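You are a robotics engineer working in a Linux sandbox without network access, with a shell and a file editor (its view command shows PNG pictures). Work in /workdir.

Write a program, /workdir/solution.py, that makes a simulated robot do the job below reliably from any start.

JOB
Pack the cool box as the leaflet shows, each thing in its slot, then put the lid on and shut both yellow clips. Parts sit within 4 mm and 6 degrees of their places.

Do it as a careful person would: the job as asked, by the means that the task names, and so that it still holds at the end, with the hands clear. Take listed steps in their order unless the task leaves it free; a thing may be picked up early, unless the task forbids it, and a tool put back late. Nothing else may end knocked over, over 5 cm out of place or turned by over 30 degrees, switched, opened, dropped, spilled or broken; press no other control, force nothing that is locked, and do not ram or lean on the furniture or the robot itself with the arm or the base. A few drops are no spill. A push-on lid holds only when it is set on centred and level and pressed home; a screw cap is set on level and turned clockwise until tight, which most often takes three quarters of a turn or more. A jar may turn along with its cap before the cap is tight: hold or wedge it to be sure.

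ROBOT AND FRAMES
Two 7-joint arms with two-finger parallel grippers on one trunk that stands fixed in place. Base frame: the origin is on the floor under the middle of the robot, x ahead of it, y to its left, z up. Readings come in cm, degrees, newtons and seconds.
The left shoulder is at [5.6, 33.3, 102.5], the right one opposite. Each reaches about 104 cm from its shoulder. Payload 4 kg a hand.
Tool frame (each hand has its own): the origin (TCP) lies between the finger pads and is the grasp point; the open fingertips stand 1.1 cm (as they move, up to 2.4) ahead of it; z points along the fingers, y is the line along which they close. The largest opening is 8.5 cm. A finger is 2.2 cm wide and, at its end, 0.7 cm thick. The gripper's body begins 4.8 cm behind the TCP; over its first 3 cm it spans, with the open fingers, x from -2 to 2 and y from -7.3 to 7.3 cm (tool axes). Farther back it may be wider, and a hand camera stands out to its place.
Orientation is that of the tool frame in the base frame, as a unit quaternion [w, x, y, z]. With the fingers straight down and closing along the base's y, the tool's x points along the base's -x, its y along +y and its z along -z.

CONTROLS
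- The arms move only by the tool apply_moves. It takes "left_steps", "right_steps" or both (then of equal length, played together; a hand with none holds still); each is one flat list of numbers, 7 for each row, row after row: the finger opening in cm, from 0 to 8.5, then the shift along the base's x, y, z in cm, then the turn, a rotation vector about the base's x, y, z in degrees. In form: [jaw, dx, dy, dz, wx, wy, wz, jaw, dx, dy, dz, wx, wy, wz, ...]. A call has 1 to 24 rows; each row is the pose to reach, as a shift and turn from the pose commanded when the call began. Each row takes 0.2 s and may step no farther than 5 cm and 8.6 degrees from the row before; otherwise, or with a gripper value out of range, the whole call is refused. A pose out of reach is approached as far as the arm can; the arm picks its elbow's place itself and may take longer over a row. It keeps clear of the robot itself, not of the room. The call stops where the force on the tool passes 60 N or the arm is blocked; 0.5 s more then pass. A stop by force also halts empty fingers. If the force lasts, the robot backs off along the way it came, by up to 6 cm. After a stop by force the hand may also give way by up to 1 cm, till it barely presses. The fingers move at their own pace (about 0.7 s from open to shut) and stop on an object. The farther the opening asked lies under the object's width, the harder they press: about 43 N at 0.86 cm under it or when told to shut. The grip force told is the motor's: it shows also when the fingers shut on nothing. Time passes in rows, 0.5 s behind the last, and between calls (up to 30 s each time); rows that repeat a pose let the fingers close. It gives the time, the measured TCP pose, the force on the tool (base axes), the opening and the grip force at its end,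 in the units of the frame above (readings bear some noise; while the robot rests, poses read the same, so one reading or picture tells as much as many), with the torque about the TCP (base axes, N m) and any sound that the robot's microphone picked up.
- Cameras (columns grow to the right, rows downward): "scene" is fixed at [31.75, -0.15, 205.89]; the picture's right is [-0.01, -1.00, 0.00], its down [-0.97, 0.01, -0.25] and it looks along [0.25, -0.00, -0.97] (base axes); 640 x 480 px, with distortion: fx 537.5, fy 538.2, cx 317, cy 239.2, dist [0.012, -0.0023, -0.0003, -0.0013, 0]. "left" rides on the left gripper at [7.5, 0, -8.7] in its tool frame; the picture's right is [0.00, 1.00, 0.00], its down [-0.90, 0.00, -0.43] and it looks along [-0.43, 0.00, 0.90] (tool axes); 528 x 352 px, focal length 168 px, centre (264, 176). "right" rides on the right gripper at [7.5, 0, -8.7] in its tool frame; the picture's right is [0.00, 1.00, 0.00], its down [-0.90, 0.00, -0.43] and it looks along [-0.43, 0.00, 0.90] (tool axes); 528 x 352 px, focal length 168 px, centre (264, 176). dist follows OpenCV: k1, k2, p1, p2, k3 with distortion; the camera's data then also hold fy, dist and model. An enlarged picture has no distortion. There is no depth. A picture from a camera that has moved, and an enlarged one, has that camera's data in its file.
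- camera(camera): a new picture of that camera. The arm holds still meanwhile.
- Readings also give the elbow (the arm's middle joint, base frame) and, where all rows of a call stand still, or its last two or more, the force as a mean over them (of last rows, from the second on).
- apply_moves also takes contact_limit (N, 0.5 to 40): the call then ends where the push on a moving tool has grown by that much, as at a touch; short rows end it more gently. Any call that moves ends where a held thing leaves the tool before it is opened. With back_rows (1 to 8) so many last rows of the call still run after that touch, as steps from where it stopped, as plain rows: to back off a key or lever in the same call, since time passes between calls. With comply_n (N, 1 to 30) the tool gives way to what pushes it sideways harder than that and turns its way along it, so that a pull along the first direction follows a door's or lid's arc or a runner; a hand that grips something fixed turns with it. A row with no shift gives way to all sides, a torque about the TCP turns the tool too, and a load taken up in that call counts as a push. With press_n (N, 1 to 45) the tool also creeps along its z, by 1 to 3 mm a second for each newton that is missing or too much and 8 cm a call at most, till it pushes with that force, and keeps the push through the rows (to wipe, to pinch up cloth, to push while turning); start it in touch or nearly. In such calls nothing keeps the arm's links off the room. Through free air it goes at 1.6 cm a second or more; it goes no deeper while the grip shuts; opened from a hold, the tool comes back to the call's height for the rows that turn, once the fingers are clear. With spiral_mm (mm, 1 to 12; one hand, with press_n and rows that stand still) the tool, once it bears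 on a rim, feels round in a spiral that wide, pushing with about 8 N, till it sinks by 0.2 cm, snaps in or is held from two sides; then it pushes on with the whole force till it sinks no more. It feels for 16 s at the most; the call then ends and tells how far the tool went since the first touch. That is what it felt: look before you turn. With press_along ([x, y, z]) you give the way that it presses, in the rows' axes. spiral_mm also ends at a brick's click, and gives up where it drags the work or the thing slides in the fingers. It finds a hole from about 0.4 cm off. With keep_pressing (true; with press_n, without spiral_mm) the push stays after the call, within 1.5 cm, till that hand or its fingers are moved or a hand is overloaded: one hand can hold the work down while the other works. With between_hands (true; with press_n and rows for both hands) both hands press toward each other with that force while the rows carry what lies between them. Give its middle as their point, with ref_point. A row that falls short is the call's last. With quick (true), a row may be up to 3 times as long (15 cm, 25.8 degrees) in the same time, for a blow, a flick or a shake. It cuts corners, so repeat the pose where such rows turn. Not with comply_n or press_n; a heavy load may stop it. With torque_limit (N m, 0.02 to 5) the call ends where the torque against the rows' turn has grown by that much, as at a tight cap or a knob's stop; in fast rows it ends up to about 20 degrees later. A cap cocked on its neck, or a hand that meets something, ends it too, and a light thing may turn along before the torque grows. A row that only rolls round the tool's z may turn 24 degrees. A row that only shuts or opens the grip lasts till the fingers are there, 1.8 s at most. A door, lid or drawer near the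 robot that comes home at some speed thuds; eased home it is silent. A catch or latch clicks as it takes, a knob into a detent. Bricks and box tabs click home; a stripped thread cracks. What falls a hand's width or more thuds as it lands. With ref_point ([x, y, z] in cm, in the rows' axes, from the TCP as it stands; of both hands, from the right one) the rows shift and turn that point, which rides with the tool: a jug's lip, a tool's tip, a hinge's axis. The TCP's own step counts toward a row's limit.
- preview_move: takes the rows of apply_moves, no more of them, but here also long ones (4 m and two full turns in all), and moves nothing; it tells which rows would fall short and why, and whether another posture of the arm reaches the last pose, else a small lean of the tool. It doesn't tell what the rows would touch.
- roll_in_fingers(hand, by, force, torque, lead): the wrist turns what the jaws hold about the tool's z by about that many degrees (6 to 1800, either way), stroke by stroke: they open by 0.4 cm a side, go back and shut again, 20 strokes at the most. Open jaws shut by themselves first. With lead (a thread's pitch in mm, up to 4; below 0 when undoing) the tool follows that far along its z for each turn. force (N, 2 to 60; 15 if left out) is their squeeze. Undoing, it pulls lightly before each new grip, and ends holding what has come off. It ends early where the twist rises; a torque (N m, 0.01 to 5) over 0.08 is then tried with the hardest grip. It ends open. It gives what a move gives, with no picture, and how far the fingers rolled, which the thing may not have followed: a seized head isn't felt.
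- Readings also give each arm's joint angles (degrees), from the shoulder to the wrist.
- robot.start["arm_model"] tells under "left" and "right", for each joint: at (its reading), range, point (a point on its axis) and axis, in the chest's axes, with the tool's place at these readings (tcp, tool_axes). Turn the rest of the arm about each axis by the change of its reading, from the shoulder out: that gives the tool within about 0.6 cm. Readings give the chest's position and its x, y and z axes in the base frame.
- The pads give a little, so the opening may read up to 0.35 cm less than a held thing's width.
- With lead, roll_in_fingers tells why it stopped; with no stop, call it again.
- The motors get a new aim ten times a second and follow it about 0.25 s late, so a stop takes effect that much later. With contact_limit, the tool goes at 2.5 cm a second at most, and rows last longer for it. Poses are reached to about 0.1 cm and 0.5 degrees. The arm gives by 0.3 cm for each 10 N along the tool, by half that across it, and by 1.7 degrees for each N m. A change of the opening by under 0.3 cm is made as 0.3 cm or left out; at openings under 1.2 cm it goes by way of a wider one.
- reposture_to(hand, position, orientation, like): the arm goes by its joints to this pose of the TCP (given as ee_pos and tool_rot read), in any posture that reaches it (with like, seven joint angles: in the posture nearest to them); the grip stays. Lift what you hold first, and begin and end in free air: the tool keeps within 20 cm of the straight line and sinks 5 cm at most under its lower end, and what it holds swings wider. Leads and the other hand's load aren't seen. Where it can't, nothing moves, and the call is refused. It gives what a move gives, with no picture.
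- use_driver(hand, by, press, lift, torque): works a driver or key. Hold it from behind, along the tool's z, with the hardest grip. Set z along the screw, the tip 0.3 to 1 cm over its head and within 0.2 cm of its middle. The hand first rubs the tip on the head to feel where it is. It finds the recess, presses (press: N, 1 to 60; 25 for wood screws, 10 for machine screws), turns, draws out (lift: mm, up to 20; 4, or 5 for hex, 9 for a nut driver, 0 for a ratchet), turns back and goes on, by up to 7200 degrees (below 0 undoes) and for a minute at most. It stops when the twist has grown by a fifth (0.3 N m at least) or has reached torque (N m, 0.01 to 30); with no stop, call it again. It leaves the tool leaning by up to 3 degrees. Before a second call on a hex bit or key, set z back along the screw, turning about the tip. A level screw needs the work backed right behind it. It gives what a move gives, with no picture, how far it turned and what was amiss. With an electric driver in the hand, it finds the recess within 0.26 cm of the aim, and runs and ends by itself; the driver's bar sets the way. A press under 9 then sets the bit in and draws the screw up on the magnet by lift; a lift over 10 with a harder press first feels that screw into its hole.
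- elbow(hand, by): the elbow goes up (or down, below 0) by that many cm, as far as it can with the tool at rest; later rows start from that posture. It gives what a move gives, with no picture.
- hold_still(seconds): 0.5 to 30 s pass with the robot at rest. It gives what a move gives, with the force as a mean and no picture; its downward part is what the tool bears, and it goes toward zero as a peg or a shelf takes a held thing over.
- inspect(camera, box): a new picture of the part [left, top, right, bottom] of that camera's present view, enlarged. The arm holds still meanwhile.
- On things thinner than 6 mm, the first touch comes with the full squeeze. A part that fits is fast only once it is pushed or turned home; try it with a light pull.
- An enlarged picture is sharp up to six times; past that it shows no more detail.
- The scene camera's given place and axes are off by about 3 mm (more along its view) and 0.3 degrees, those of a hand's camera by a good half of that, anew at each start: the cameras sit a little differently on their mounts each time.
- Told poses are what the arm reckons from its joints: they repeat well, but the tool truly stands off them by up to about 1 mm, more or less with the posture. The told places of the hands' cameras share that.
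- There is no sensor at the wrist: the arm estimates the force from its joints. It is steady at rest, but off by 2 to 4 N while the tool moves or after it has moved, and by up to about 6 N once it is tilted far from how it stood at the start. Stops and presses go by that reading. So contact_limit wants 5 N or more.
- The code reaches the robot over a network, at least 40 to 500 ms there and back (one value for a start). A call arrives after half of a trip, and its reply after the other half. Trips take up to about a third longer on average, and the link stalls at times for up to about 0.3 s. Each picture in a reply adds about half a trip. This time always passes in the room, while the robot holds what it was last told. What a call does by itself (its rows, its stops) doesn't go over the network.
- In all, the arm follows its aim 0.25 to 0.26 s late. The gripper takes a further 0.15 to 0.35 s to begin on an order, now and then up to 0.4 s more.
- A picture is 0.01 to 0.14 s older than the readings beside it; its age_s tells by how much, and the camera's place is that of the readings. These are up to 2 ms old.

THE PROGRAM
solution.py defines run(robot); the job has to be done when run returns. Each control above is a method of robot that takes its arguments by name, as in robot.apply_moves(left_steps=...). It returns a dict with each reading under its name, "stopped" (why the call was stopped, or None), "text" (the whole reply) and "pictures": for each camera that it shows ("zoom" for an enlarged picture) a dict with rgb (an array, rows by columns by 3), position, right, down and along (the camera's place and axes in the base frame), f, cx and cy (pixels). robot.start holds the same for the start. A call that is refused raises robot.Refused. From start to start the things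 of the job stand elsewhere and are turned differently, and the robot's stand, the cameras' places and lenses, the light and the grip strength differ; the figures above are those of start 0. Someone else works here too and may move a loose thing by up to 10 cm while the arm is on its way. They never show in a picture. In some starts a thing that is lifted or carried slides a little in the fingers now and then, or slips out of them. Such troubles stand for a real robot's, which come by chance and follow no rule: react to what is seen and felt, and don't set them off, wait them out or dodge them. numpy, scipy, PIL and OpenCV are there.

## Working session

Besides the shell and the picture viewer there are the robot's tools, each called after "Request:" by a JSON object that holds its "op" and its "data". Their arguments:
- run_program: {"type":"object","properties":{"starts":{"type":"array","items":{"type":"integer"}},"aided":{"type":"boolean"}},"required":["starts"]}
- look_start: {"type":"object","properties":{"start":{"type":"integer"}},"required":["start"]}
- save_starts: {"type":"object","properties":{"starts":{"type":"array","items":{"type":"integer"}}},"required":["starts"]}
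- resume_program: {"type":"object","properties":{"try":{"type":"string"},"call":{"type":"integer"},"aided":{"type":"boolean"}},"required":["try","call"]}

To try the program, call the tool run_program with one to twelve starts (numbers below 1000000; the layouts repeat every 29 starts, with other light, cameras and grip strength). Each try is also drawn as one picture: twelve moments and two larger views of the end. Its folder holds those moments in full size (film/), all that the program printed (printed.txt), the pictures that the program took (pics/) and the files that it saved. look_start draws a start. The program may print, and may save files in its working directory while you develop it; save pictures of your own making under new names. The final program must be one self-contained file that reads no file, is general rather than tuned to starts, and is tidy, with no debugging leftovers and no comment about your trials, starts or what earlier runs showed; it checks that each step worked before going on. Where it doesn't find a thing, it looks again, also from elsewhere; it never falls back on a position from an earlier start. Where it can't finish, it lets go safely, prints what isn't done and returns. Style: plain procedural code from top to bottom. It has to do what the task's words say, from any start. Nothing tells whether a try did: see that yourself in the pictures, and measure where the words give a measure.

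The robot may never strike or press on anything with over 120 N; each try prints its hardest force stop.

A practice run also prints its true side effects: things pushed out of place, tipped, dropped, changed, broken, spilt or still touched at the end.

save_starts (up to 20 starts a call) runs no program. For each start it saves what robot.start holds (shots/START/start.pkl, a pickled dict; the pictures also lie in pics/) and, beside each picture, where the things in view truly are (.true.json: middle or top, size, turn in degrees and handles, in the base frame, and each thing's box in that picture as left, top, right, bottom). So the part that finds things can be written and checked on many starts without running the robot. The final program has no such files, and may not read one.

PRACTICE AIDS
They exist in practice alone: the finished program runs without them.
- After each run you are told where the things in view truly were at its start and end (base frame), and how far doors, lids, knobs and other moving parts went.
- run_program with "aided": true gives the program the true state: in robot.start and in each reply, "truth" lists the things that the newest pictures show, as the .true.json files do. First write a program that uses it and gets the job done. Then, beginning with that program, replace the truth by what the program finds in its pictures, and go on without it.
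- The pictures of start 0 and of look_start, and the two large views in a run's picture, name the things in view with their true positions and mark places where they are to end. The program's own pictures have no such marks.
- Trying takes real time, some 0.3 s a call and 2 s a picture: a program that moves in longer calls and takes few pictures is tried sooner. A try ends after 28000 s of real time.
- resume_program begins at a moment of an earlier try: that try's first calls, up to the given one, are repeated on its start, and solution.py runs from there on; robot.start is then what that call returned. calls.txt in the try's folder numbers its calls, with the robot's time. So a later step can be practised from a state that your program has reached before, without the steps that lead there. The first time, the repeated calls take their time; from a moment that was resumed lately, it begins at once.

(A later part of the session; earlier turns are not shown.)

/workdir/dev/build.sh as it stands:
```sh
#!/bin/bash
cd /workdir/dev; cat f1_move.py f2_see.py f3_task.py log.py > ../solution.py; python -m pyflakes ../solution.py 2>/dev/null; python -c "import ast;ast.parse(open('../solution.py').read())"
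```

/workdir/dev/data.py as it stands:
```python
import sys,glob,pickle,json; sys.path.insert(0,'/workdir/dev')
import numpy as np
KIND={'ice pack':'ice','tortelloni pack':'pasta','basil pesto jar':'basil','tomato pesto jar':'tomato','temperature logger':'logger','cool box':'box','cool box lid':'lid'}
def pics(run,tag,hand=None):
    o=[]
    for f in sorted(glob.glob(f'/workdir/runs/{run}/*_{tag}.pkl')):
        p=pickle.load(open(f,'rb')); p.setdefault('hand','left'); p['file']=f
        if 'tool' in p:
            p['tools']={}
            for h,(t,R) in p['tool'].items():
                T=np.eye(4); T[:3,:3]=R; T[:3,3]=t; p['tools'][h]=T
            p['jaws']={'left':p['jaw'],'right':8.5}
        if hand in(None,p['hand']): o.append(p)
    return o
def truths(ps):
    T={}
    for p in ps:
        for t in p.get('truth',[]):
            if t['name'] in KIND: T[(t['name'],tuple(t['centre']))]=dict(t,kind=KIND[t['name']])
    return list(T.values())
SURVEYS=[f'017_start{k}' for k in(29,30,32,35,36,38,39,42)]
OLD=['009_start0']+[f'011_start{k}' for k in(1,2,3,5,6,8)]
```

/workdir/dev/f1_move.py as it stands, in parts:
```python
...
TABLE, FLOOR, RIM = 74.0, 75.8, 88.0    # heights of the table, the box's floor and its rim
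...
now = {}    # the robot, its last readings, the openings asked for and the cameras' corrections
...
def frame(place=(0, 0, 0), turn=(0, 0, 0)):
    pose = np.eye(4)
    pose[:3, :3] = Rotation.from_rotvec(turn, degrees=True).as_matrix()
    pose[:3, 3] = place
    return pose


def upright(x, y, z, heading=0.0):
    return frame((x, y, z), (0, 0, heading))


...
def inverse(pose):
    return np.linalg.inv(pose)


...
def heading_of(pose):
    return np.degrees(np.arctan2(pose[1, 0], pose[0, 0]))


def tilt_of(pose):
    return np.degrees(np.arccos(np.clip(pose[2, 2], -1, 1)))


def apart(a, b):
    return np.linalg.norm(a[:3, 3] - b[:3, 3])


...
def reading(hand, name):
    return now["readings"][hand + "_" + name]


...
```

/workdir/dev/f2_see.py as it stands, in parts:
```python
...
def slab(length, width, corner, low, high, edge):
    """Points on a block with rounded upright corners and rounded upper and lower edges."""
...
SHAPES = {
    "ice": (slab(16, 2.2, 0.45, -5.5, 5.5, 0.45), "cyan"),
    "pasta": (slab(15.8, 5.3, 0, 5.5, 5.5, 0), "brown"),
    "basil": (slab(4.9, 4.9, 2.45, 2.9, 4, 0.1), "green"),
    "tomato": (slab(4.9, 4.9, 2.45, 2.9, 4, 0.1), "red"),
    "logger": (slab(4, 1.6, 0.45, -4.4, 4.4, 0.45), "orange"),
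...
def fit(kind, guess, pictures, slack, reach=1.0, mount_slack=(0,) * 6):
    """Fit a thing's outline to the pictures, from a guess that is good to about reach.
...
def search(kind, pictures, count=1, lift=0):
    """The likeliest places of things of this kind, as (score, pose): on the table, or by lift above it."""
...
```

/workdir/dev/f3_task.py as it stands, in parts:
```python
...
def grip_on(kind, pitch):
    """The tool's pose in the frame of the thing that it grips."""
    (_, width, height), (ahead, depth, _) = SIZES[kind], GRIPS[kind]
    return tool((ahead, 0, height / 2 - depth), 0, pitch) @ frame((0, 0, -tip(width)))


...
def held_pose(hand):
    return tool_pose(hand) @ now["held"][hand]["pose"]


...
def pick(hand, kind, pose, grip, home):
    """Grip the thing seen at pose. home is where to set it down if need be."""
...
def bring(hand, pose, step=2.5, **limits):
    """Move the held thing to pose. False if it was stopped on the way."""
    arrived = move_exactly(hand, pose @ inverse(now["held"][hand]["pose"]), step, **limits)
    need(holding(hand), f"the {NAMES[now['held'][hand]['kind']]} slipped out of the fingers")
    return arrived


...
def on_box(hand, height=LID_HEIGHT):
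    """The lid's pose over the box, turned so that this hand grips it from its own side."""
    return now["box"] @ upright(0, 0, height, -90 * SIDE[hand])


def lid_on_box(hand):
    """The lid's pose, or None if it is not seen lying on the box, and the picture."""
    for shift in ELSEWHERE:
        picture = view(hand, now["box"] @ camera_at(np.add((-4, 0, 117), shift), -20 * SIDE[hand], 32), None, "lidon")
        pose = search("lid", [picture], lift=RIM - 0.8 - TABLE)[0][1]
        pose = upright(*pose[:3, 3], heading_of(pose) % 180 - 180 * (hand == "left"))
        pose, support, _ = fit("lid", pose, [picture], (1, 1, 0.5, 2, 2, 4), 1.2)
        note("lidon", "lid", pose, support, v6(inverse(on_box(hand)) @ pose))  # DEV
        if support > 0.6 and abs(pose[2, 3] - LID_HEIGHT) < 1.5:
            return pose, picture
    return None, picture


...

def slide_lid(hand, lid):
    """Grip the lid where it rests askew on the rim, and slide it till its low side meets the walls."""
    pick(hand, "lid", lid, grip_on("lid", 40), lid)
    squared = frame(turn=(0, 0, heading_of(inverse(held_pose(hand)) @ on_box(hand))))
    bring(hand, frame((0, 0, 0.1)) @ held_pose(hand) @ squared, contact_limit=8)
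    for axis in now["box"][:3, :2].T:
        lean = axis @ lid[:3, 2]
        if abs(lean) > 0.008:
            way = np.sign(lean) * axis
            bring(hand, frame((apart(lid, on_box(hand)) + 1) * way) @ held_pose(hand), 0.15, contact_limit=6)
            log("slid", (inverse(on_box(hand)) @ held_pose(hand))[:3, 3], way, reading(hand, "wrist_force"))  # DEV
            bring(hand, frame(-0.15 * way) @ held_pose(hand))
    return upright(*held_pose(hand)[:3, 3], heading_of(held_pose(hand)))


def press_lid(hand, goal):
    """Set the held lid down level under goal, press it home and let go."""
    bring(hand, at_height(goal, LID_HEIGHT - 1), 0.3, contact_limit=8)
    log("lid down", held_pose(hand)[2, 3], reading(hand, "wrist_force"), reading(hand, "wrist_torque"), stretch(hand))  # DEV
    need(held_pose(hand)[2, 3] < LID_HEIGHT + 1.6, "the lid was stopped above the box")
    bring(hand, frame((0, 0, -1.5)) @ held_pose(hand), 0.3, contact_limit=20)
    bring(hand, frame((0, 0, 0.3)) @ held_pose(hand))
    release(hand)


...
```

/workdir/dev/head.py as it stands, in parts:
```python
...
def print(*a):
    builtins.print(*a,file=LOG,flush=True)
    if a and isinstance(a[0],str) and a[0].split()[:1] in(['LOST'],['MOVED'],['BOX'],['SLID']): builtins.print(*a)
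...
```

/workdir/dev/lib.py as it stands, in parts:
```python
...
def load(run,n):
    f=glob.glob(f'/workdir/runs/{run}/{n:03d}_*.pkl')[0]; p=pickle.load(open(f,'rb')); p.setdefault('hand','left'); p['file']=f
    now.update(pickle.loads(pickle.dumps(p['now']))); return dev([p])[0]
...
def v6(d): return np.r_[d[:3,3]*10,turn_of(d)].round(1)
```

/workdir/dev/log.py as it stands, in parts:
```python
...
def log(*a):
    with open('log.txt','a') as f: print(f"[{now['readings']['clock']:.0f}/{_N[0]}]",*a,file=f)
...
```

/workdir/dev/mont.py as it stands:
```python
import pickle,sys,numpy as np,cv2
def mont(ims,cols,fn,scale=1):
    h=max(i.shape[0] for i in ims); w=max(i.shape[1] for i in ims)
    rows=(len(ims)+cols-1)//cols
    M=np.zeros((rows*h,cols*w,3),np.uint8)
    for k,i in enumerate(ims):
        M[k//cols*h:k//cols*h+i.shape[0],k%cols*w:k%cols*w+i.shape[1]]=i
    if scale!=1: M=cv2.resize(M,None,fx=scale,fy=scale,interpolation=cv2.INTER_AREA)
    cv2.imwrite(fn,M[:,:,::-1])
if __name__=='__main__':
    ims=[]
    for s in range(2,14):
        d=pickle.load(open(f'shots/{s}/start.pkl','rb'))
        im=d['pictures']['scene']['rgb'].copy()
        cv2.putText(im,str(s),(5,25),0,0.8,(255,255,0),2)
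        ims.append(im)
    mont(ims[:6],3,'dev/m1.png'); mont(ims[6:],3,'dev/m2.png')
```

```bash
cd /workdir/dev; cat > t_h2.py <<'E'
from lib import *
SHAPES['h']=(slab(10.5,1.8,0.3,2,3.2,0.3),'blue')
for run in sorted(glob.glob('/workdir/runs/029_start*')+glob.glob('/workdir/runs/028_start*')):
    for f in sorted(glob.glob(run+'/*_lidon.pkl')):
        n=int(f.split('/')[-1][:3]); p=load(run.split('/')[-1],n); hand=p['src']['hand']
        t=[t for t in p['src']['truth'] if t['name']=='cool box lid']
        if not t or t[0]['centre'][2]<90.6: continue
        t=t[0]; yaw=t['yaw']%180-180*(hand=='left'); T=upright(*t['centre'],yaw)
        pose = search("lid", [p], lift=RIM - 0.8 - TABLE)[0][1]
        pose = upright(*pose[:3, 3], heading_of(pose) % 180 - 180 * (hand == "left"))
        h,sh,_=fit('h',pose,[p],(1,1,0,0,0,5),0.8)
        l,sl,_=fit("lid", pose, [p], (1, 1, 0.5, 2, 2, 4), 1.2)
        l2,sl2,_=fit("lid", h, [p], (0.1, 0.1, 0.5, 2, 2, 1), 0.6)
        print(f[14:],t['tilt'],v6(inverse(T)@pose)[[0,1,5]],'| h',round(sh,2),v6(inverse(T)@h)[[0,1,5]],'| l',round(sl,2),v6(inverse(T)@l),'| l2',round(sl2,2),v6(inverse(T)@l2))
E
python t_h2.py
```

```text
028_start174/012_lidon.pkl 2 [ 0.6 -2.9  0. ] | h 0.82 [-2.5 -4.3  0. ] | l 0.99 [ 0.6 -2.4 -0.1  1.4 -1.2  0.2] | l2 0.99 [-1.  -3.4  0.4  2.2 -1.9  0.5]
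028_start174/014_lidon.pkl 2 [ 0.6 -2.9  0. ] | h 0.81 [-2.5 -4.3 -0. ] | l 0.99 [ 0.7 -2.3 -0.1  1.4 -1.2  0.2] | l2 0.99 [-0.9 -3.4  0.4  2.2 -1.9  0.5]
028_start174/015_lidon.pkl 2 [ 0.6 -2.9  0. ] | h 0.82 [-2.5 -4.3  0. ] | l 0.99 [ 0.7 -2.4 -0.1  1.4 -1.2  0.2] | l2 0.99 [-0.9 -3.4  0.4  2.2 -1.9  0.5]
028_start174/020_lidon.pkl 2 [ 3.6 -0.4 -2. ] | h 0.88 [ 1.7 -1.7  0. ] | l 0.94 [ 0.2 -2.2  0.7 -2.   0.   0.1] | l2 0.94 [ 0.8 -2.   0.5 -2.2  0.3 -0. ]
028_start174/022_lidon.pkl 2 [ 3.6 -0.4 -2. ] | h 0.88 [ 1.4 -1.7  0. ] | l 0.94 [ 0.2 -2.2  0.7 -2.   0.   0.1] | l2 0.94 [ 0.7 -2.   0.5 -2.2  0.3 -0. ]
028_start174/023_lidon.pkl 2 [ 3.6 -0.4 -2. ] | h 0.89 [ 1.5 -1.7  0. ] | l 0.94 [ 0.2 -2.2  0.7 -2.   0.   0.1] | l2 0.94 [ 0.7 -2.   0.5 -2.2  0.3 -0. ]
028_start174/028_lidon.pkl 2 [ 3.3 -1.4 -2. ] | h 0.91 [ 2.3 -1.4 -0.1] | l 0.95 [ 0.3 -1.9  0.6 -2.  -0.   0. ] | l2 0.94 [ 1.2 -1.7  0.4 -2.3  0.4 -0.1]
028_start174/030_lidon.pkl 2 [ 3.3 -1.4 -2. ] | h 0.91 [ 2.3 -1.4 -0.1] | l 0.95 [ 0.3 -1.9  0.6 -2.  -0.  -0. ] | l2 0.94 [ 1.2 -1.7  0.4 -2.3  0.4 -0.1]
028_start174/031_lidon.pkl 2 [ 3.3 -1.4 -2. ] | h 0.89 [ 2.3 -1.4 -0.1] | l 0.95 [ 0.3 -1.9  0.6 -2.  -0.   0. ] | l2 0.94 [ 1.2 -1.7  0.4 -2.3  0.4 -0.1]
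028_start174/036_lidon.pkl 2 [ 3.2 -1.  -2. ] | h 0.86 [ 1.2 -1.4 -0.1] | l 0.95 [ 0.6 -2.   0.5 -2.   0.  -0.1] | l2 0.95 [ 0.9 -1.8  0.4 -2.1  0.1 -0.1]
028_start174/038_lidon.pkl 2 [ 3.2 -1.  -2. ] | h 0.88 [ 1.6 -1.5 -0.1] | l 0.95 [ 0.6 -2.   0.5 -2.   0.  -0.1] | l2 0.95 [ 1.1 -1.8  0.4 -2.2  0.2 -0.2]
028_start174/039_lidon.pkl 2 [ 3.2 -1.  -2. ] | h 0.88 [ 0.7 -1.4 -0.1] | l 0.95 [ 0.6 -2.   0.5 -2.   0.  -0.1] | l2 0.95 [ 0.7 -1.9  0.5 -2.1  0.  -0.1]
028_start177/012_lidon.pkl 2 [-0.3  2.7 -0. ] | h 0.93 [ 0.1  0.8 -0.5] | l 0.97 [-2.2  0.3  0.7 -1.8 -0.1 -0.4] | l2 0.97 [-1.   0.7  0.4 -2.2  0.5 -0.6]
028_start177/014_lidon.pkl 2 [-0.3  2.7 -0. ] | h 0.92 [-0.   0.9 -0.5] | l 0.97 [-2.3  0.3  0.8 -1.8 -0.1 -0.4] | l2 0.98 [-1.1  0.7  0.5 -2.2  0.5 -0.6]
028_start177/015_lidon.pkl 2 [ 1.  -0.3 -0. ] | h 0.93 [-2.7 -0.2 -0.4] | l 0.94 [-1.2  0.4  1.   1.9  0.1 -0.3] | l2 0.94 [-1.8  0.3  1.1  1.9 -0.2 -0.4]
028_start180/012_lidon.pkl 2 [ 3.9  0.8 -2. ] | h 0.82 [ 2.3  0.1 -0. ] | l 0.96 [-0.5  0.8  0.4 -0.2  1.6 -0.4] | l2 0.92 [ 0.8  0.8  0.2 -0.3  2.3 -0.6]
028_start180/014_lidon.pkl 2 [ 3.9  0.8 -2. ] | h 0.82 [ 2.3  0.1 -0.1] | l 0.96 [-0.5  0.8  0.4 -0.2  1.6 -0.4] | l2 0.92 [ 0.8  0.8  0.2 -0.3  2.3 -0.6]
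028_start180/015_lidon.pkl 2 [-1.6 -1.6 -2. ] | h 0.81 [-4.7 -0.4 -0.2] | l 0.94 [-2.3 -1.   1.   0.1 -1.5 -0.4] | l2 0.92 [-3.2 -0.7  1.2 -0.1 -2.  -0.5]
028_start180/020_lidon.pkl 2 [-0.5 -1.4  2. ] | h 0.81 [-3.9 -0.5  0.2] | l 0.93 [-1.5 -1.   1.   0.1 -1.4 -0.1] | l2 0.93 [-2.6 -0.7  1.4 -0.3 -1.9 -0.2]
028_start180/022_lidon.pkl 2 [ 0.5  1.4 -2. ] | h 0.84 [-0.2  0.6  0.2] | l 0.97 [-1.1  1.   0.2  0.   1.5 -0.1] | l2 0.96 [-0.7  0.9  0.2  0.   1.7 -0.1]
028_start180/023_lidon.pkl 2 [-0.5 -1.4 -2. ] | h 0.81 [-4.1 -0.7  0.2] | l 0.94 [-1.6 -1.2  0.8  0.1 -1.4 -0.1] | l2 0.92 [-2.9 -0.8  1.2 -0.3 -1.9 -0.2]
028_start180/028_lidon.pkl 2 [-1.4 -1.1 -2. ] | h 0.81 [-4.3  0.7 -0.3] | l 0.95 [-2.  -0.8  1.  -1.7  0.1 -0.2] | l2 0.95 [-3.2 -0.1  1.4 -2.2 -0.4 -0.4]
028_start180/030_lidon.pkl 2 [ 1.4  1.1 -2. ] | h 0.85 [ 1.6 -0.9 -0.2] | l 0.97 [-0.5  0.5  0.1  1.7  0.1 -0.3] | l2 0.94 [ 0.5  0.3  0.   1.7  0.7 -0.4]
028_start180/031_lidon.pkl 2 [-1.4 -1.1 -2. ] | h 0.81 [ 0.2  0.6 -0.4] | l 0.95 [-2.1 -0.8  0.8 -1.7  0.1 -0.2] | l2 0.95 [-1.1 -0.6  0.6 -1.7  0.6 -0.1]
028_start184/012_lidon.pkl 2 [ 6.3 -0.8 -1. ] | h 0.82 [ 0.9 -1.5  0.8] | l 1.0 [ 2.   0.6 -0.6  1.5  1.5  0.4] | l2 0.99 [ 1.3 -0.1 -0.3  2.   1.1  0.6]
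028_start184/014_lidon.pkl 2 [ 6.3 -0.8 -1. ] | h 0.88 [-1.2 -1.5  0.7] | l 1.0 [ 2.1  0.6 -0.6  1.5  1.5  0.4] | l2 0.98 [ 0.1 -0.6  0.1  2.4  0.5  0.8]
028_start184/015_lidon.pkl 2 [ 6.3 -0.8 -1. ] | h 0.88 [-1.3 -1.5  0.7] | l 1.0 [ 2.1  0.6 -0.6  1.5  1.5  0.4] | l2 0.98 [ 0.1 -0.6  0.1  2.5  0.5  0.9]
028_start185/012_lidon.pkl 2 [ 3.5 -0.   0. ] | h 0.86 [ 3.1  0.  -0.6] | l 0.99 [ 0.7  0.4  1.1 -1.6 -1.6 -0.4] | l2 0.99 [ 1.6  0.4  0.9 -1.7 -1.2 -0.5]
028_start185/014_lidon.pkl 2 [ 3.5 -0.   0. ] | h 0.87 [ 3.1  0.  -0.6] | l 0.99 [ 0.7  0.5  1.1 -1.6 -1.6 -0.4] | l2 0.99 [ 1.6  0.4  0.9 -1.7 -1.1 -0.5]
028_start185/015_lidon.pkl 2 [ 3.5 -0.   0. ] | h 0.86 [ 3.1  0.  -0.7] | l 0.99 [ 0.7  0.4  1.1 -1.6 -1.6 -0.4] | l2 0.99 [ 1.6  0.4  0.9 -1.7 -1.1 -0.5]
028_start185/020_lidon.pkl 2 [-0.1  0.5 -1. ] | h 0.81 [ 1.8  1.  -0.8] | l 0.99 [ 0.3  1.5  0.9 -0.1 -1.6 -0.5] | l2 0.98 [ 0.8  1.4  0.9 -0.1 -1.4 -0.6]
028_start185/022_lidon.pkl 2 [-0.1  0.5 -1. ] | h 0.82 [-2.2  1.  -0.8] | l 0.98 [ 0.3  1.5  1.  -0.2 -1.7 -0.5] | l2 0.99 [-0.5  1.3  1.2  0.  -2.1 -0.4]
028_start185/023_lidon.pkl 2 [-0.1  0.5 -1. ] | h 0.82 [-2.2  1.  -0.8] | l 0.99 [ 0.3  1.5  1.  -0.2 -1.7 -0.5] | l2 0.99 [-0.6  1.3  1.2  0.1 -2.1 -0.4]
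028_start186/012_lidon.pkl 0 [-1.   0.5  2. ] | h 0.85 [-4.7  0.7 -0.4] | l 0.93 [-1.3  1.8  0.  -0.  -0.1 -0.4] | l2 0.92 [-3.3  1.1  0.5  0.6 -1.   0. ]
028_start186/014_lidon.pkl 0 [-1.   0.5  2. ] | h 0.82 [-4.6  0.7 -0.4] | l 0.93 [-1.2  1.8  0.  -0.  -0.1 -0.4] | l2 0.92 [-3.2  1.1  0.5  0.6 -1.   0. ]
028_start186/015_lidon.pkl 0 [-1.   0.5  2. ] | h 0.81 [-4.5  0.7 -0.4] | l 0.93 [-1.2  1.8  0.1 -0.  -0.1 -0.4] | l2 0.92 [-3.2  1.1  0.4  0.6 -1.  -0. ]
028_start187/012_lidon.pkl 2 [ 2.6 -1.2 -2. ] | h 0.84 [ 1.5 -2.6  0.1] | l 0.99 [-1.3 -2.1  0.4 -0.   1.8 -0.2] | l2 0.99 [-0.2 -2.   0.2 -0.2  2.3 -0.4]
028_start187/014_lidon.pkl 2 [ 2.6 -1.2 -2. ] | h 0.79 [ 1.3 -2.6  0. ] | l 0.98 [-1.3 -2.1  0.3 -0.1  1.8 -0.2] | l2 0.98 [-0.3 -2.   0.1 -0.2  2.3 -0.4]
028_start187/015_lidon.pkl 2 [ 2.6 -1.2 -2. ] | h 0.83 [ 1.5 -2.6  0.1] | l 0.99 [-1.2 -2.1  0.4 -0.1  1.8 -0.2] | l2 0.99 [-0.2 -2.   0.2 -0.2  2.3 -0.4]
028_start188/012_lidon.pkl 2 [ 4.5 -0.5 -1. ] | h 0.82 [ 0.1 -0.9  0.8] | l 0.94 [ 2.4 -0.5  0.5 -1.4  1.3  0.6] | l2 0.94 [ 1.2 -0.8  0.6 -1.2  0.7  0.8]
028_start188/014_lidon.pkl 2 [ 4.5 -0.5 -1. ] | h 0.82 [ 0.  -0.9  0.8] | l 0.94 [ 2.3 -0.5  0.4 -1.4  1.3  0.6] | l2 0.94 [ 1.2 -0.8  0.6 -1.2  0.7  0.8]
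028_start188/015_lidon.pkl 2 [5.8 0.7 3. ] | h 0.78 [3.1 1.1 0.7] | l 0.96 [ 3.   0.7  0.1  1.5 -1.6  0.4] | l2 0.96 [ 3.   0.8  0.1  1.4 -1.5  0.4]
028_start188/020_lidon.pkl 2 [ 6.7 -0.   3. ] | h 0.81 [3.  1.2 0.6] | l 0.98 [ 3.3  0.8  0.   1.  -1.6  0.3] | l2 0.98 [ 3.2  0.9  0.1  0.9 -1.7  0.3]
028_start188/022_lidon.pkl 2 [ 3.6  0.2 -1. ] | h 0.82 [-0.2 -0.6  0.8] | l 0.96 [ 1.8 -0.3  0.5 -0.9  1.3  0.6] | l2 0.97 [ 0.8 -0.5  0.7 -0.7  0.8  0.7]
028_start188/023_lidon.pkl 2 [ 6.7 -0.   3. ] | h 0.82 [2.8 1.1 0.6] | l 0.97 [ 3.4  0.7  0.2  1.  -1.6  0.3] | l2 0.97 [ 3.1  0.9  0.3  0.9 -1.7  0.3]
028_start188/028_lidon.pkl 2 [6.4 1.1 3. ] | h 0.83 [3.1 1.6 0.7] | l 0.98 [ 3.6  1.2  0.1  1.  -1.5  0.4] | l2 0.98 [ 3.4  1.4  0.1  0.9 -1.7  0.4]
028_start188/030_lidon.pkl 2 [ 1.5 -0.3 -1. ] | h 0.82 [-0.5 -1.   0.8] | l 0.95 [ 1.5 -0.6  0.5 -0.9  1.3  0.6] | l2 0.97 [ 0.5 -0.9  0.6 -0.7  0.8  0.8]
028_start188/031_lidon.pkl 2 [6.4 1.1 3. ] | h 0.79 [3.3 1.6 0.7] | l 0.99 [ 3.7  1.2  0.1  1.  -1.6  0.4] | l2 0.99 [ 3.5  1.3  0.2  0.9 -1.7  0.4]
028_start188/036_lidon.pkl 2 [5.8 0.8 0. ] | h 0.82 [1.8 1.  0.5] | l 1.0 [ 2.6  0.5  0.3  0.2 -1.7  0.2] | l2 1.0 [ 2.2  0.7  0.4  0.  -1.8  0.1]
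028_start188/038_lidon.pkl 2 [ 4.5 -0.4 -0. ] | h 0.8 [ 1.  -0.5  0.6] | l 1.0 [ 2.6 -0.1  0.5 -0.1  1.4  0.4] | l2 1.0 [ 1.8 -0.3  0.7  0.1  1.   0.5]
028_start188/039_lidon.pkl 2 [5.8 0.8 0. ] | h 0.82 [1.7 1.2 0.5] | l 1.0 [ 2.5  0.7  0.4  0.2 -1.7  0.2] | l2 1.0 [ 2.1  0.9  0.5 -0.  -1.9  0.1]
028_start188/044_lidon.pkl 2 [5.2 0.3 3. ] | h 0.81 [5.5 1.5 0.5] | l 0.97 [ 3.1  1.1 -0.6  1.2 -1.6  0.2] | l2 0.96 [ 4.3  1.  -0.8  1.3 -1.   0.4]
029_start174/012_lidon.pkl 0 [ 3.3 -1.4 -2. ] | h 0.82 [ 3.3 -3.3  0.4] | l 0.94 [ 0.4 -2.   0.2 -0.3  0.   0.3] | l2 0.94 [ 1.8 -2.2  0.2 -0.2  0.8  0.2]
029_start174/014_lidon.pkl 0 [ 3.3 -1.4 -2. ] | h 0.82 [ 3.2 -3.4  0.4] | l 0.94 [ 0.3 -2.1  0.2 -0.2  0.   0.3] | l2 0.94 [ 1.7 -2.4  0.1 -0.2  0.8  0.2]
029_start174/018_lidon.pkl 0 [ 5.  -2.7  2. ] | h 0.82 [-2.6 -2.8  0.4] | l 0.94 [ 0.4 -1.5  0.3 -0.2  0.   0.4] | l2 0.94 [-1.2 -2.2  0.6  0.3 -0.7  0.6]
029_start174/020_lidon.pkl 0 [ 5.  -2.7  2. ] | h 0.82 [-2.6 -2.8  0.4] | l 0.94 [ 0.4 -1.5  0.3 -0.2  0.   0.4] | l2 0.94 [-1.2 -2.2  0.6  0.3 -0.7  0.6]
029_start174/024_lidon.pkl 0 [ 2.4 -2.1 -2. ] | h 0.82 [-2.3 -3.1  0.2] | l 0.93 [ 0.5 -1.9  0.4 -0.2  0.1  0.2] | l2 0.92 [-1.  -2.5  0.7  0.3 -0.6  0.4]
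029_start174/026_lidon.pkl 0 [ 2.4 -2.1 -2. ] | h 0.82 [-2.3 -3.1  0.2] | l 0.93 [ 0.5 -1.9  0.4 -0.2  0.1  0.2] | l2 0.92 [-1.  -2.5  0.7  0.3 -0.6  0.4]
029_start174/030_lidon.pkl 0 [ 2.4 -2.1 -2. ] | h 0.82 [-2.4 -3.   0.3] | l 0.93 [ 0.3 -1.9  0.1 -0.1  0.   0.3] | l2 0.92 [-1.1 -2.5  0.4  0.4 -0.6  0.5]
029_start174/032_lidon.pkl 0 [ 2.4 -2.1 -2. ] | h 0.82 [-2.5 -3.   0.3] | l 0.93 [ 0.3 -1.8  0.  -0.2  0.   0.3] | l2 0.92 [-1.1 -2.4  0.4  0.4 -0.7  0.5]
029_start174/036_lidon.pkl 0 [ 5.1 -3.2  2. ] | h 0.83 [ 4.1 -3.8  0.1] | l 0.93 [ 1.2 -2.7  0.3 -0.1  0.   0.1] | l2 0.91 [ 2.7 -2.9  0.2 -0.2  0.9 -0. ]
029_start177/012_lidon.pkl 0 [-3.   0.3 -0. ] | h 0.92 [-5.  -0.6 -0.4] | l 0.93 [-1.6  0.2  0.2 -0.1 -0.1 -0.3] | l2 0.94 [-3.5 -0.7  0.6  0.6 -1.1  0.1]
029_start177/014_lidon.pkl 0 [ 3.  -0.3 -0. ] | h 0.92 [ 1.6  1.1 -0.3] | l 0.93 [-1.4  0.4  0.6  0.1  0.2 -0.2] | l2 0.94 [0.2 0.3 0.2 0.2 1.  0. ]
029_start177/018_lidon.pkl 0 [ 3.4  1.1 -0. ] | h 0.94 [ 1.7  1.  -0.5] | l 0.93 [-1.2  0.4  0.4  0.1  0.2 -0.5] | l2 0.94 [ 0.4  0.2  0.   0.3  0.9 -0.2]
029_start177/020_lidon.pkl 0 [ 3.4  1.1 -0. ] | h 0.93 [ 1.7  1.  -0.5] | l 0.94 [-1.2  0.3  0.4  0.1  0.2 -0.5] | l2 0.94 [ 0.4  0.2 -0.   0.3  0.9 -0.2]
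029_start177/024_lidon.pkl 2 [0.5 1.9 1. ] | h 0.82 [-3.   2.  -0.2] | l 0.95 [-0.4  0.6 -0.1 -1.7  0.3 -0.1] | l2 0.95 [-1.9  1.4  0.3 -2.3 -0.4 -0.4]
029_start177/026_lidon.pkl 2 [0.5 1.9 1. ] | h 0.82 [-3.   1.9 -0.2] | l 0.95 [-0.5  0.6 -0.1 -1.7  0.3 -0.1] | l2 0.95 [-1.9  1.4  0.3 -2.3 -0.4 -0.4]
029_start180/021_lidon.pkl 2 [ 2.7  0.2 -2. ] | h 0.92 [ 2.2 -0.7 -0.3] | l 0.79 [  1.5 -10.1  -1.1   1.4   1.   -0.6] | l2 0.99 [ 1.1  0.7 -0.5  1.8  0.7 -0.4]
029_start180/023_lidon.pkl 2 [-2.7 -0.2 -2. ] | h 0.92 [-4.8  0.8 -0.3] | l 0.78 [-2.3 10.2 -0.4 -1.7  0.1 -0.1] | l2 0.98 [-3.8 -0.1  0.4 -2.4 -0.6 -0.4]
029_start180/026_lidon.pkl 2 [-2.7 -0.2 -2. ] | h 0.92 [-4.8  0.6 -0.3] | l 0.77 [-2.3 10.  -0.3 -1.7  0.1 -0.1] | l2 0.94 [-3.7 -0.2  0.4 -2.4 -0.6 -0.4]
029_start180/029_lidon.pkl 2 [-2.7 -0.2 -2. ] | h 0.92 [-4.7  0.6 -0.3] | l 0.77 [-2.2 10.  -0.3 -1.7  0.  -0.1] | l2 0.96 [-3.6 -0.3  0.4 -2.3 -0.6 -0.4]
029_start184/012_lidon.pkl 2 [5.1 0.1 0. ] | h 0.82 [2.3 0.5 0.8] | l 0.96 [ 1.9  0.9  0.6 -0.   1.7  0.5] | l2 0.96 [2.  0.8 0.6 0.  1.8 0.5]
029_start184/014_lidon.pkl 2 [5.1 0.1 0. ] | h 0.83 [2.3 0.5 0.8] | l 0.96 [ 1.9  0.9  0.6 -0.   1.7  0.5] | l2 0.96 [2.  0.8 0.6 0.  1.7 0.5]
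029_start185/012_lidon.pkl 2 [-0.8  2.4 -1. ] | h 0.82 [-1.4  0.7 -0.2] | l 1.0 [ 0.3  1.1  1.  -0.1  1.5 -0.5] | l2 1.0 [-0.4  0.9  1.2  0.1  1.2 -0.4]
029_start185/014_lidon.pkl 2 [-0.8  2.4 -1. ] | h 0.82 [-1.3  0.8 -0.2] | l 1.0 [ 0.3  1.1  1.  -0.1  1.5 -0.5] | l2 1.0 [-0.3  1.   1.1  0.1  1.2 -0.4]
029_start188/012_lidon.pkl 2 [ 5.6 -2.7 -0. ] | h 0.82 [ 4.6 -2.2  0.3] | l 1.0 [ 2.4 -0.7 -0.2  1.7 -0.1  0.3] | l2 1.0 [ 3.4 -1.  -0.3  1.7  0.4  0.2]
029_start188/014_lidon.pkl 2 [4.7 3.1 0. ] | h 0.82 [0.5 2.8 0.1] | l 1.0 [ 3.   1.4 -0.6 -1.6 -0.   0.2] | l2 1.0 [ 1.5  2.2 -0.2 -2.2 -0.7 -0.1]
029_start209/012_lidon.pkl 2 [-1.9  0.6 -2. ] | h 0.92 [-3.6  0.4  0.1] | l 0.59 [-3.6  0.7 -1.1  1.3 -0.4 -0.3] | l2 0.97 [-3.6  1.3 -0.2  2.1 -0.   0.2]
029_start209/013_lidon.pkl 2 [ 0.5 -0.2  2. ] | h 0.84 [-0.9 -0.3  0.1] | l 0.67 [-5.   2.1  4.4 -0.8 -1.7 -0.3] | l2 0.75 [-1.9  0.4  2.6  0.8 -0.4  0.7]
029_start209/015_lidon.pkl 2 [ 0.3  2.5 -2. ] | h 0.93 [-0.8  3.2  0.1] | l 0.8 [ 1.4 13.5 -0.9 -1.6  0.1  0.2] | l2 0.94 [ 0.1  2.3 -0.3 -2.1 -0.5 -0. ]
029_start209/018_lidon.pkl 2 [ 4.9  3.7 -2. ] | h 0.92 [2.9 3.7 0.1] | l 0.6 [ 1.6  1.7  0.5 -1.3  0.6  0.4] | l2 0.79 [ 2.3  2.7  0.3 -1.9  0.9  0.1]
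029_start212/012_lidon.pkl 2 [-0.5  0.1 -2. ] | h 0.82 [-3.7 -1.3 -0.6] | l 1.0 [-1.3  0.1  0.5  1.8  0.1 -0.6] | l2 1.0 [-2.5 -0.5  0.9  2.3 -0.4 -0.4]
029_start212/014_lidon.pkl 2 [ 2.7 -2.8 -2. ] | h 0.82 [-0.5 -0.6 -0.3] | l 0.99 [ 1.8 -2.2  0.7 -1.6  0.2 -0.2] | l2 1.0 [ 0.5 -1.4  1.2 -2.3 -0.4 -0.5]
```

```bash
cd /workdir/dev; cat > t_h3.py <<'E'
from lib import *
R={}
for run in sorted(glob.glob('/workdir/runs/029_start*')+glob.glob('/workdir/runs/028_start*')+glob.glob('/workdir/runs/027_start*')):
    for f in sorted(glob.glob(run+'/*_lidon.pkl')+glob.glob(run+'/*_hover.pkl')):
        n=int(f.split('/')[-1][:3]); p=load(run.split('/')[-1],n); hand=p['src']['hand']
        t=[t for t in p['src']['truth'] if t['name']=='cool box lid']
        if not t or t[0]['centre'][2]<89: continue
        t=t[0]; yaw=t['yaw']%180-180*(hand=='left'); T=upright(*t['centre'],yaw)
        if 'hover' in f:
            l,sl,_=fit("lid", T, [p], (1.2,1.2,0,0,0,6), 1.2); e=v6(inverse(T)@l)
            if sl<0.8 or abs(e[:2]).max()>4: print(f[14:],'hover',round(sl,2),e)
            continue
        pose = search("lid", [p], lift=RIM - 0.8 - TABLE)[0][1]
        pose = upright(*pose[:3, 3], heading_of(pose) % 180 - 180 * (hand == "left"))
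        for reach in (1.2,0.8,0.6):
            l,sl,_=fit("lid", pose, [p], (1, 1, 0.5, 2, 2, 4), reach); e=v6(inverse(T)@l)
            R.setdefault(reach,[]).append([sl,*abs(e[:3]),abs(tilt_of(l)-min(t['tilt'],1.7))])
            if sl<0.85 or abs(e[:2]).max()>4: print(f[14:],reach,round(sl,2),e)
for k,v in R.items(): print(k,len(v),np.mean(v,0),np.max(v,0),np.min(v,0)[0])
E
python t_h3.py
```

```text
027_start176/128_lidon.pkl 1.2 0.82 [-0.1  1.   0.2 -0.  -0.2 -0.2]
027_start176/128_lidon.pkl 0.8 0.82 [-0.1  1.   0.2 -0.  -0.2 -0.2]
027_start176/128_lidon.pkl 0.6 0.82 [-0.1  1.   0.2 -0.  -0.2 -0.2]
027_start177/097_lidon.pkl 1.2 0.82 [-1.8 -0.1  0.3  0.1  0.   0.5]
027_start177/097_lidon.pkl 0.8 0.82 [-1.8 -0.1  0.3  0.1  0.   0.4]
027_start177/097_lidon.pkl 0.6 0.83 [-1.9 -0.1  0.3  0.1  0.   0.4]
027_start180/097_lidon.pkl 1.2 0.83 [-2.  -1.3  0.7  0.   0.  -0.1]
027_start180/097_lidon.pkl 0.8 0.84 [-2.  -1.3  0.7 -0.   0.  -0.1]
027_start180/097_lidon.pkl 0.6 0.84 [-2.  -1.3  0.7 -0.   0.  -0.1]
028_start174/016_hover.pkl hover 0.85 [ 5.8  2.6  0.   0.   0.  -0.7]
028_start177/029_lidon.pkl 1.2 0.84 [-1.8  0.   0.3  0.1  0.1  0.4]
028_start177/029_lidon.pkl 0.8 0.84 [-1.8  0.   0.3  0.1  0.1  0.4]
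028_start177/029_lidon.pkl 0.6 0.84 [-1.8  0.   0.3  0.1  0.1  0.4]
028_start180/016_hover.pkl hover 0.76 [ 2.7  0.7  0.   0.   0.  -0.9]
028_start180/024_hover.pkl hover 0.76 [ 3.3  0.7  0.   0.   0.  -0.4]
028_start184/023_lidon.pkl 1.2 0.85 [ 1.3  1.7  0.3  0.1  0.  -0.4]
028_start184/023_lidon.pkl 0.8 0.85 [ 1.3  1.7  0.3  0.1  0.  -0.4]
028_start184/023_lidon.pkl 0.6 0.85 [ 1.3  1.7  0.3  0.1  0.  -0.4]
028_start184/027_lidon.pkl 1.2 0.84 [ 1.1  2.   0.2  0.   0.1 -0.5]
028_start184/027_lidon.pkl 0.8 0.84 [ 1.1  2.   0.2  0.   0.1 -0.5]
028_start184/027_lidon.pkl 0.6 0.84 [ 1.1  2.   0.2  0.   0.1 -0.5]
028_start184/029_lidon.pkl 1.2 0.85 [ 1.1  2.   0.5  0.   0.  -0.5]
028_start184/029_lidon.pkl 0.8 0.85 [ 1.1  2.   0.5  0.   0.  -0.5]
028_start184/029_lidon.pkl 0.6 0.85 [ 1.1  2.   0.5  0.   0.  -0.5]
028_start186/031_lidon.pkl 1.2 0.84 [1.5 1.5 0.1 0.1 0.1 0.2]
028_start186/031_lidon.pkl 0.8 0.84 [1.5 1.5 0.1 0.1 0.1 0.2]
028_start186/031_lidon.pkl 0.6 0.84 [1.5 1.5 0.1 0.1 0.1 0.2]
028_start188/016_hover.pkl hover 0.85 [ 4.1 -1.   0.   0.   0.  -0.4]
028_start188/024_hover.pkl hover 0.83 [ 4.6 -2.3  0.   0.   0.  -0.4]
028_start188/032_hover.pkl hover 0.86 [ 4.6 -1.4  0.   0.   0.  -0.2]
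028_start188/040_hover.pkl hover 0.85 [ 4.2 -2.8  0.   0.   0.   0.3]
029_start180/021_lidon.pkl 1.2 0.79 [  1.5 -10.1  -1.1   1.4   1.   -0.6]
029_start180/023_lidon.pkl 1.2 0.78 [-2.3 10.2 -0.4 -1.7  0.1 -0.1]
029_start180/026_lidon.pkl 1.2 0.77 [-2.3 10.  -0.3 -1.7  0.1 -0.1]
029_start180/029_lidon.pkl 1.2 0.77 [-2.2 10.  -0.3 -1.7  0.  -0.1]
029_start188/015_hover.pkl hover 0.97 [ 1.3 -5.   0.   0.   0.   0.6]
029_start209/012_lidon.pkl 1.2 0.59 [-3.6  0.7 -1.1  1.3 -0.4 -0.3]
029_start209/013_lidon.pkl 1.2 0.67 [-5.   2.1  4.4 -0.8 -1.7 -0.3]
029_start209/013_lidon.pkl 0.8 0.74 [-4.9  2.1  4.3 -0.8 -1.6 -0.3]
029_start209/013_lidon.pkl 0.6 0.8 [-4.4  1.3  2.6  1.1 -1.6 -0.1]
029_start209/015_lidon.pkl 1.2 0.8 [ 1.4 13.5 -0.9 -1.6  0.1  0.2]
029_start209/015_lidon.pkl 0.8 0.62 [ 1.8  1.5 -0.3 -1.5  0.4  0.2]
029_start209/018_lidon.pkl 1.2 0.6 [ 1.6  1.7  0.5 -1.3  0.6  0.4]
029_start209/018_lidon.pkl 0.8 0.65 [ 1.5  2.1  0.4 -1.5  0.5  0.2]
029_start212/015_hover.pkl hover 0.89 [ 0.2 -5.2  0.   0.   0.   0.6]
1.2 205 [0.93 1.31 1.35 0.42 0.15] [ 1.    5.   13.5   4.4   0.55] 0.5897435897435898
0.8 205 [0.94 1.29 1.13 0.4  0.14] [1.   4.9  2.9  4.3  0.55] 0.620253164556962
0.6 205 [0.94 1.29 1.12 0.39 0.14] [1.   4.4  2.9  2.6  0.55] 0.8037383177570093
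```

```bash
cd /workdir/dev; cat t_bx.py; timeout 500 python t_bx.py 2>&1 | tail -30
```

```text
from lib import *
import os
for run in sys.argv[1:]:
    last=None
    for f in sorted(glob.glob(f'/workdir/runs/{run}/*_*.pkl')):
        p=pickle.load(open(f,'rb')); t=[t for t in p.get('truth',[]) if t['name']=='cool box']
        if t and (t[0]['centre'],t[0]['yaw'])!=last: last=(t[0]['centre'],t[0]['yaw']); print(os.path.basename(f),last)
```

```bash
cd /workdir/dev; cat > t_bx2.py <<'E'
import glob,pickle,os,numpy as np
for run in sorted(glob.glob('/workdir/runs/02[2-9]_*')+glob.glob('/workdir/runs/020_*')):
    last=None; prev=None
    for f in sorted(glob.glob(f'{run}/*_*.pkl')):
        p=pickle.load(open(f,'rb')); t=[t for t in p.get('truth',[]) if t['name']=='cool box']
        if t:
            c=np.array(t[0]['centre'])
            if last is not None and np.linalg.norm(c-last)>0.4: print(run[14:],prev,os.path.basename(f),last,c)
            last=c; prev=os.path.basename(f)
E
timeout 550 python t_bx2.py
```

```text
024_start126 094_lidon.pkl 095_lidon.pkl [71.  -4.1 81. ] [71.5  0.3 81. ]
027_start174 103_lidon.pkl 104_lidon.pkl [70.1 -5.1 81. ] [70.3 -4.5 81. ]
028_start177 028_scene.pkl 029_lidon.pkl [68.3 -3.2 81. ] [68.4 -7.  81. ]
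028_start180 046_scene.pkl 047_lidon.pkl [68.8 -3.  81. ] [68.3 -3.  81. ]
028_start186 030_scene.pkl 031_lidon.pkl [71.1 -1.3 81. ] [70.1 -6.  81. ]
```

```bash
cd /workdir/dev; python - <<'E'
s=open('f3_task.py').read()
s=s.replace('''fit("lid", pose, [picture], (1, 1, 0.5, 2, 2, 4), 1.2)''','''fit("lid", pose, [picture], (1, 1, 0.5, 2, 2, 4), 0.6)''')
old=s[s.index('def slide_lid'):s.index('def press_lid')]
new='''def slide_lid(hand, lid):
    """Grip the lid where it rests on the rim. If it leans, slide it till its low side meets the walls."""
    pick(hand, "lid", lid, grip_on("lid", 40), lid)
    if tilt_of(lid) < 0.8:
        bring(hand, on_box(hand, held_pose(hand)[2, 3] + 0.5), 1.0, contact_limit=8)
        return on_box(hand)
    squared = frame(turn=(0, 0, heading_of(inverse(held_pose(hand)) @ on_box(hand))))
    bring(hand, frame((0, 0, 0.1)) @ held_pose(hand) @ squared, contact_limit=8)
    for axis in now["box"][:3, :2].T:
        lean = axis @ lid[:3, 2]
        if abs(lean) > 0.008:
            way = np.sign(lean) * axis
            bring(hand, frame((apart(lid, on_box(hand)) + 1) * way) @ held_pose(hand), 0.15, contact_limit=6)
            log("slid", (inverse(on_box(hand)) @ held_pose(hand))[:3, 3], way, reading(hand, "wrist_force"))  # DEV
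            bring(hand, frame(-0.15 * way) @ held_pose(hand))
    return upright(*held_pose(hand)[:3, 3], heading_of(held_pose(hand)))


'''
s=s.replace(old,new)
open('f3_task.py','w').write(s)
E
cat > x_lid.py <<'E'
_carry=carry_lid
def carry_lid():
    rng=np.random.default_rng(int(now['readings']['clock']*100)); box=now['box']
    a=np.radians(rng.uniform(165,225)); r=rng.uniform(0.7,3); off=upright(r*np.cos(a),r*np.sin(a),0); now['box']=off@box
    print('offset',round(r,2),round(np.degrees(a)))
    try: return _carry()
    finally: now['box']=box
def pack(index): pass
def shut_clip(hand): pass
E
cat f1_move.py f2_see.py f3_task.py log.py x_lid.py > ../solution.py
```

```text
(no output)
```

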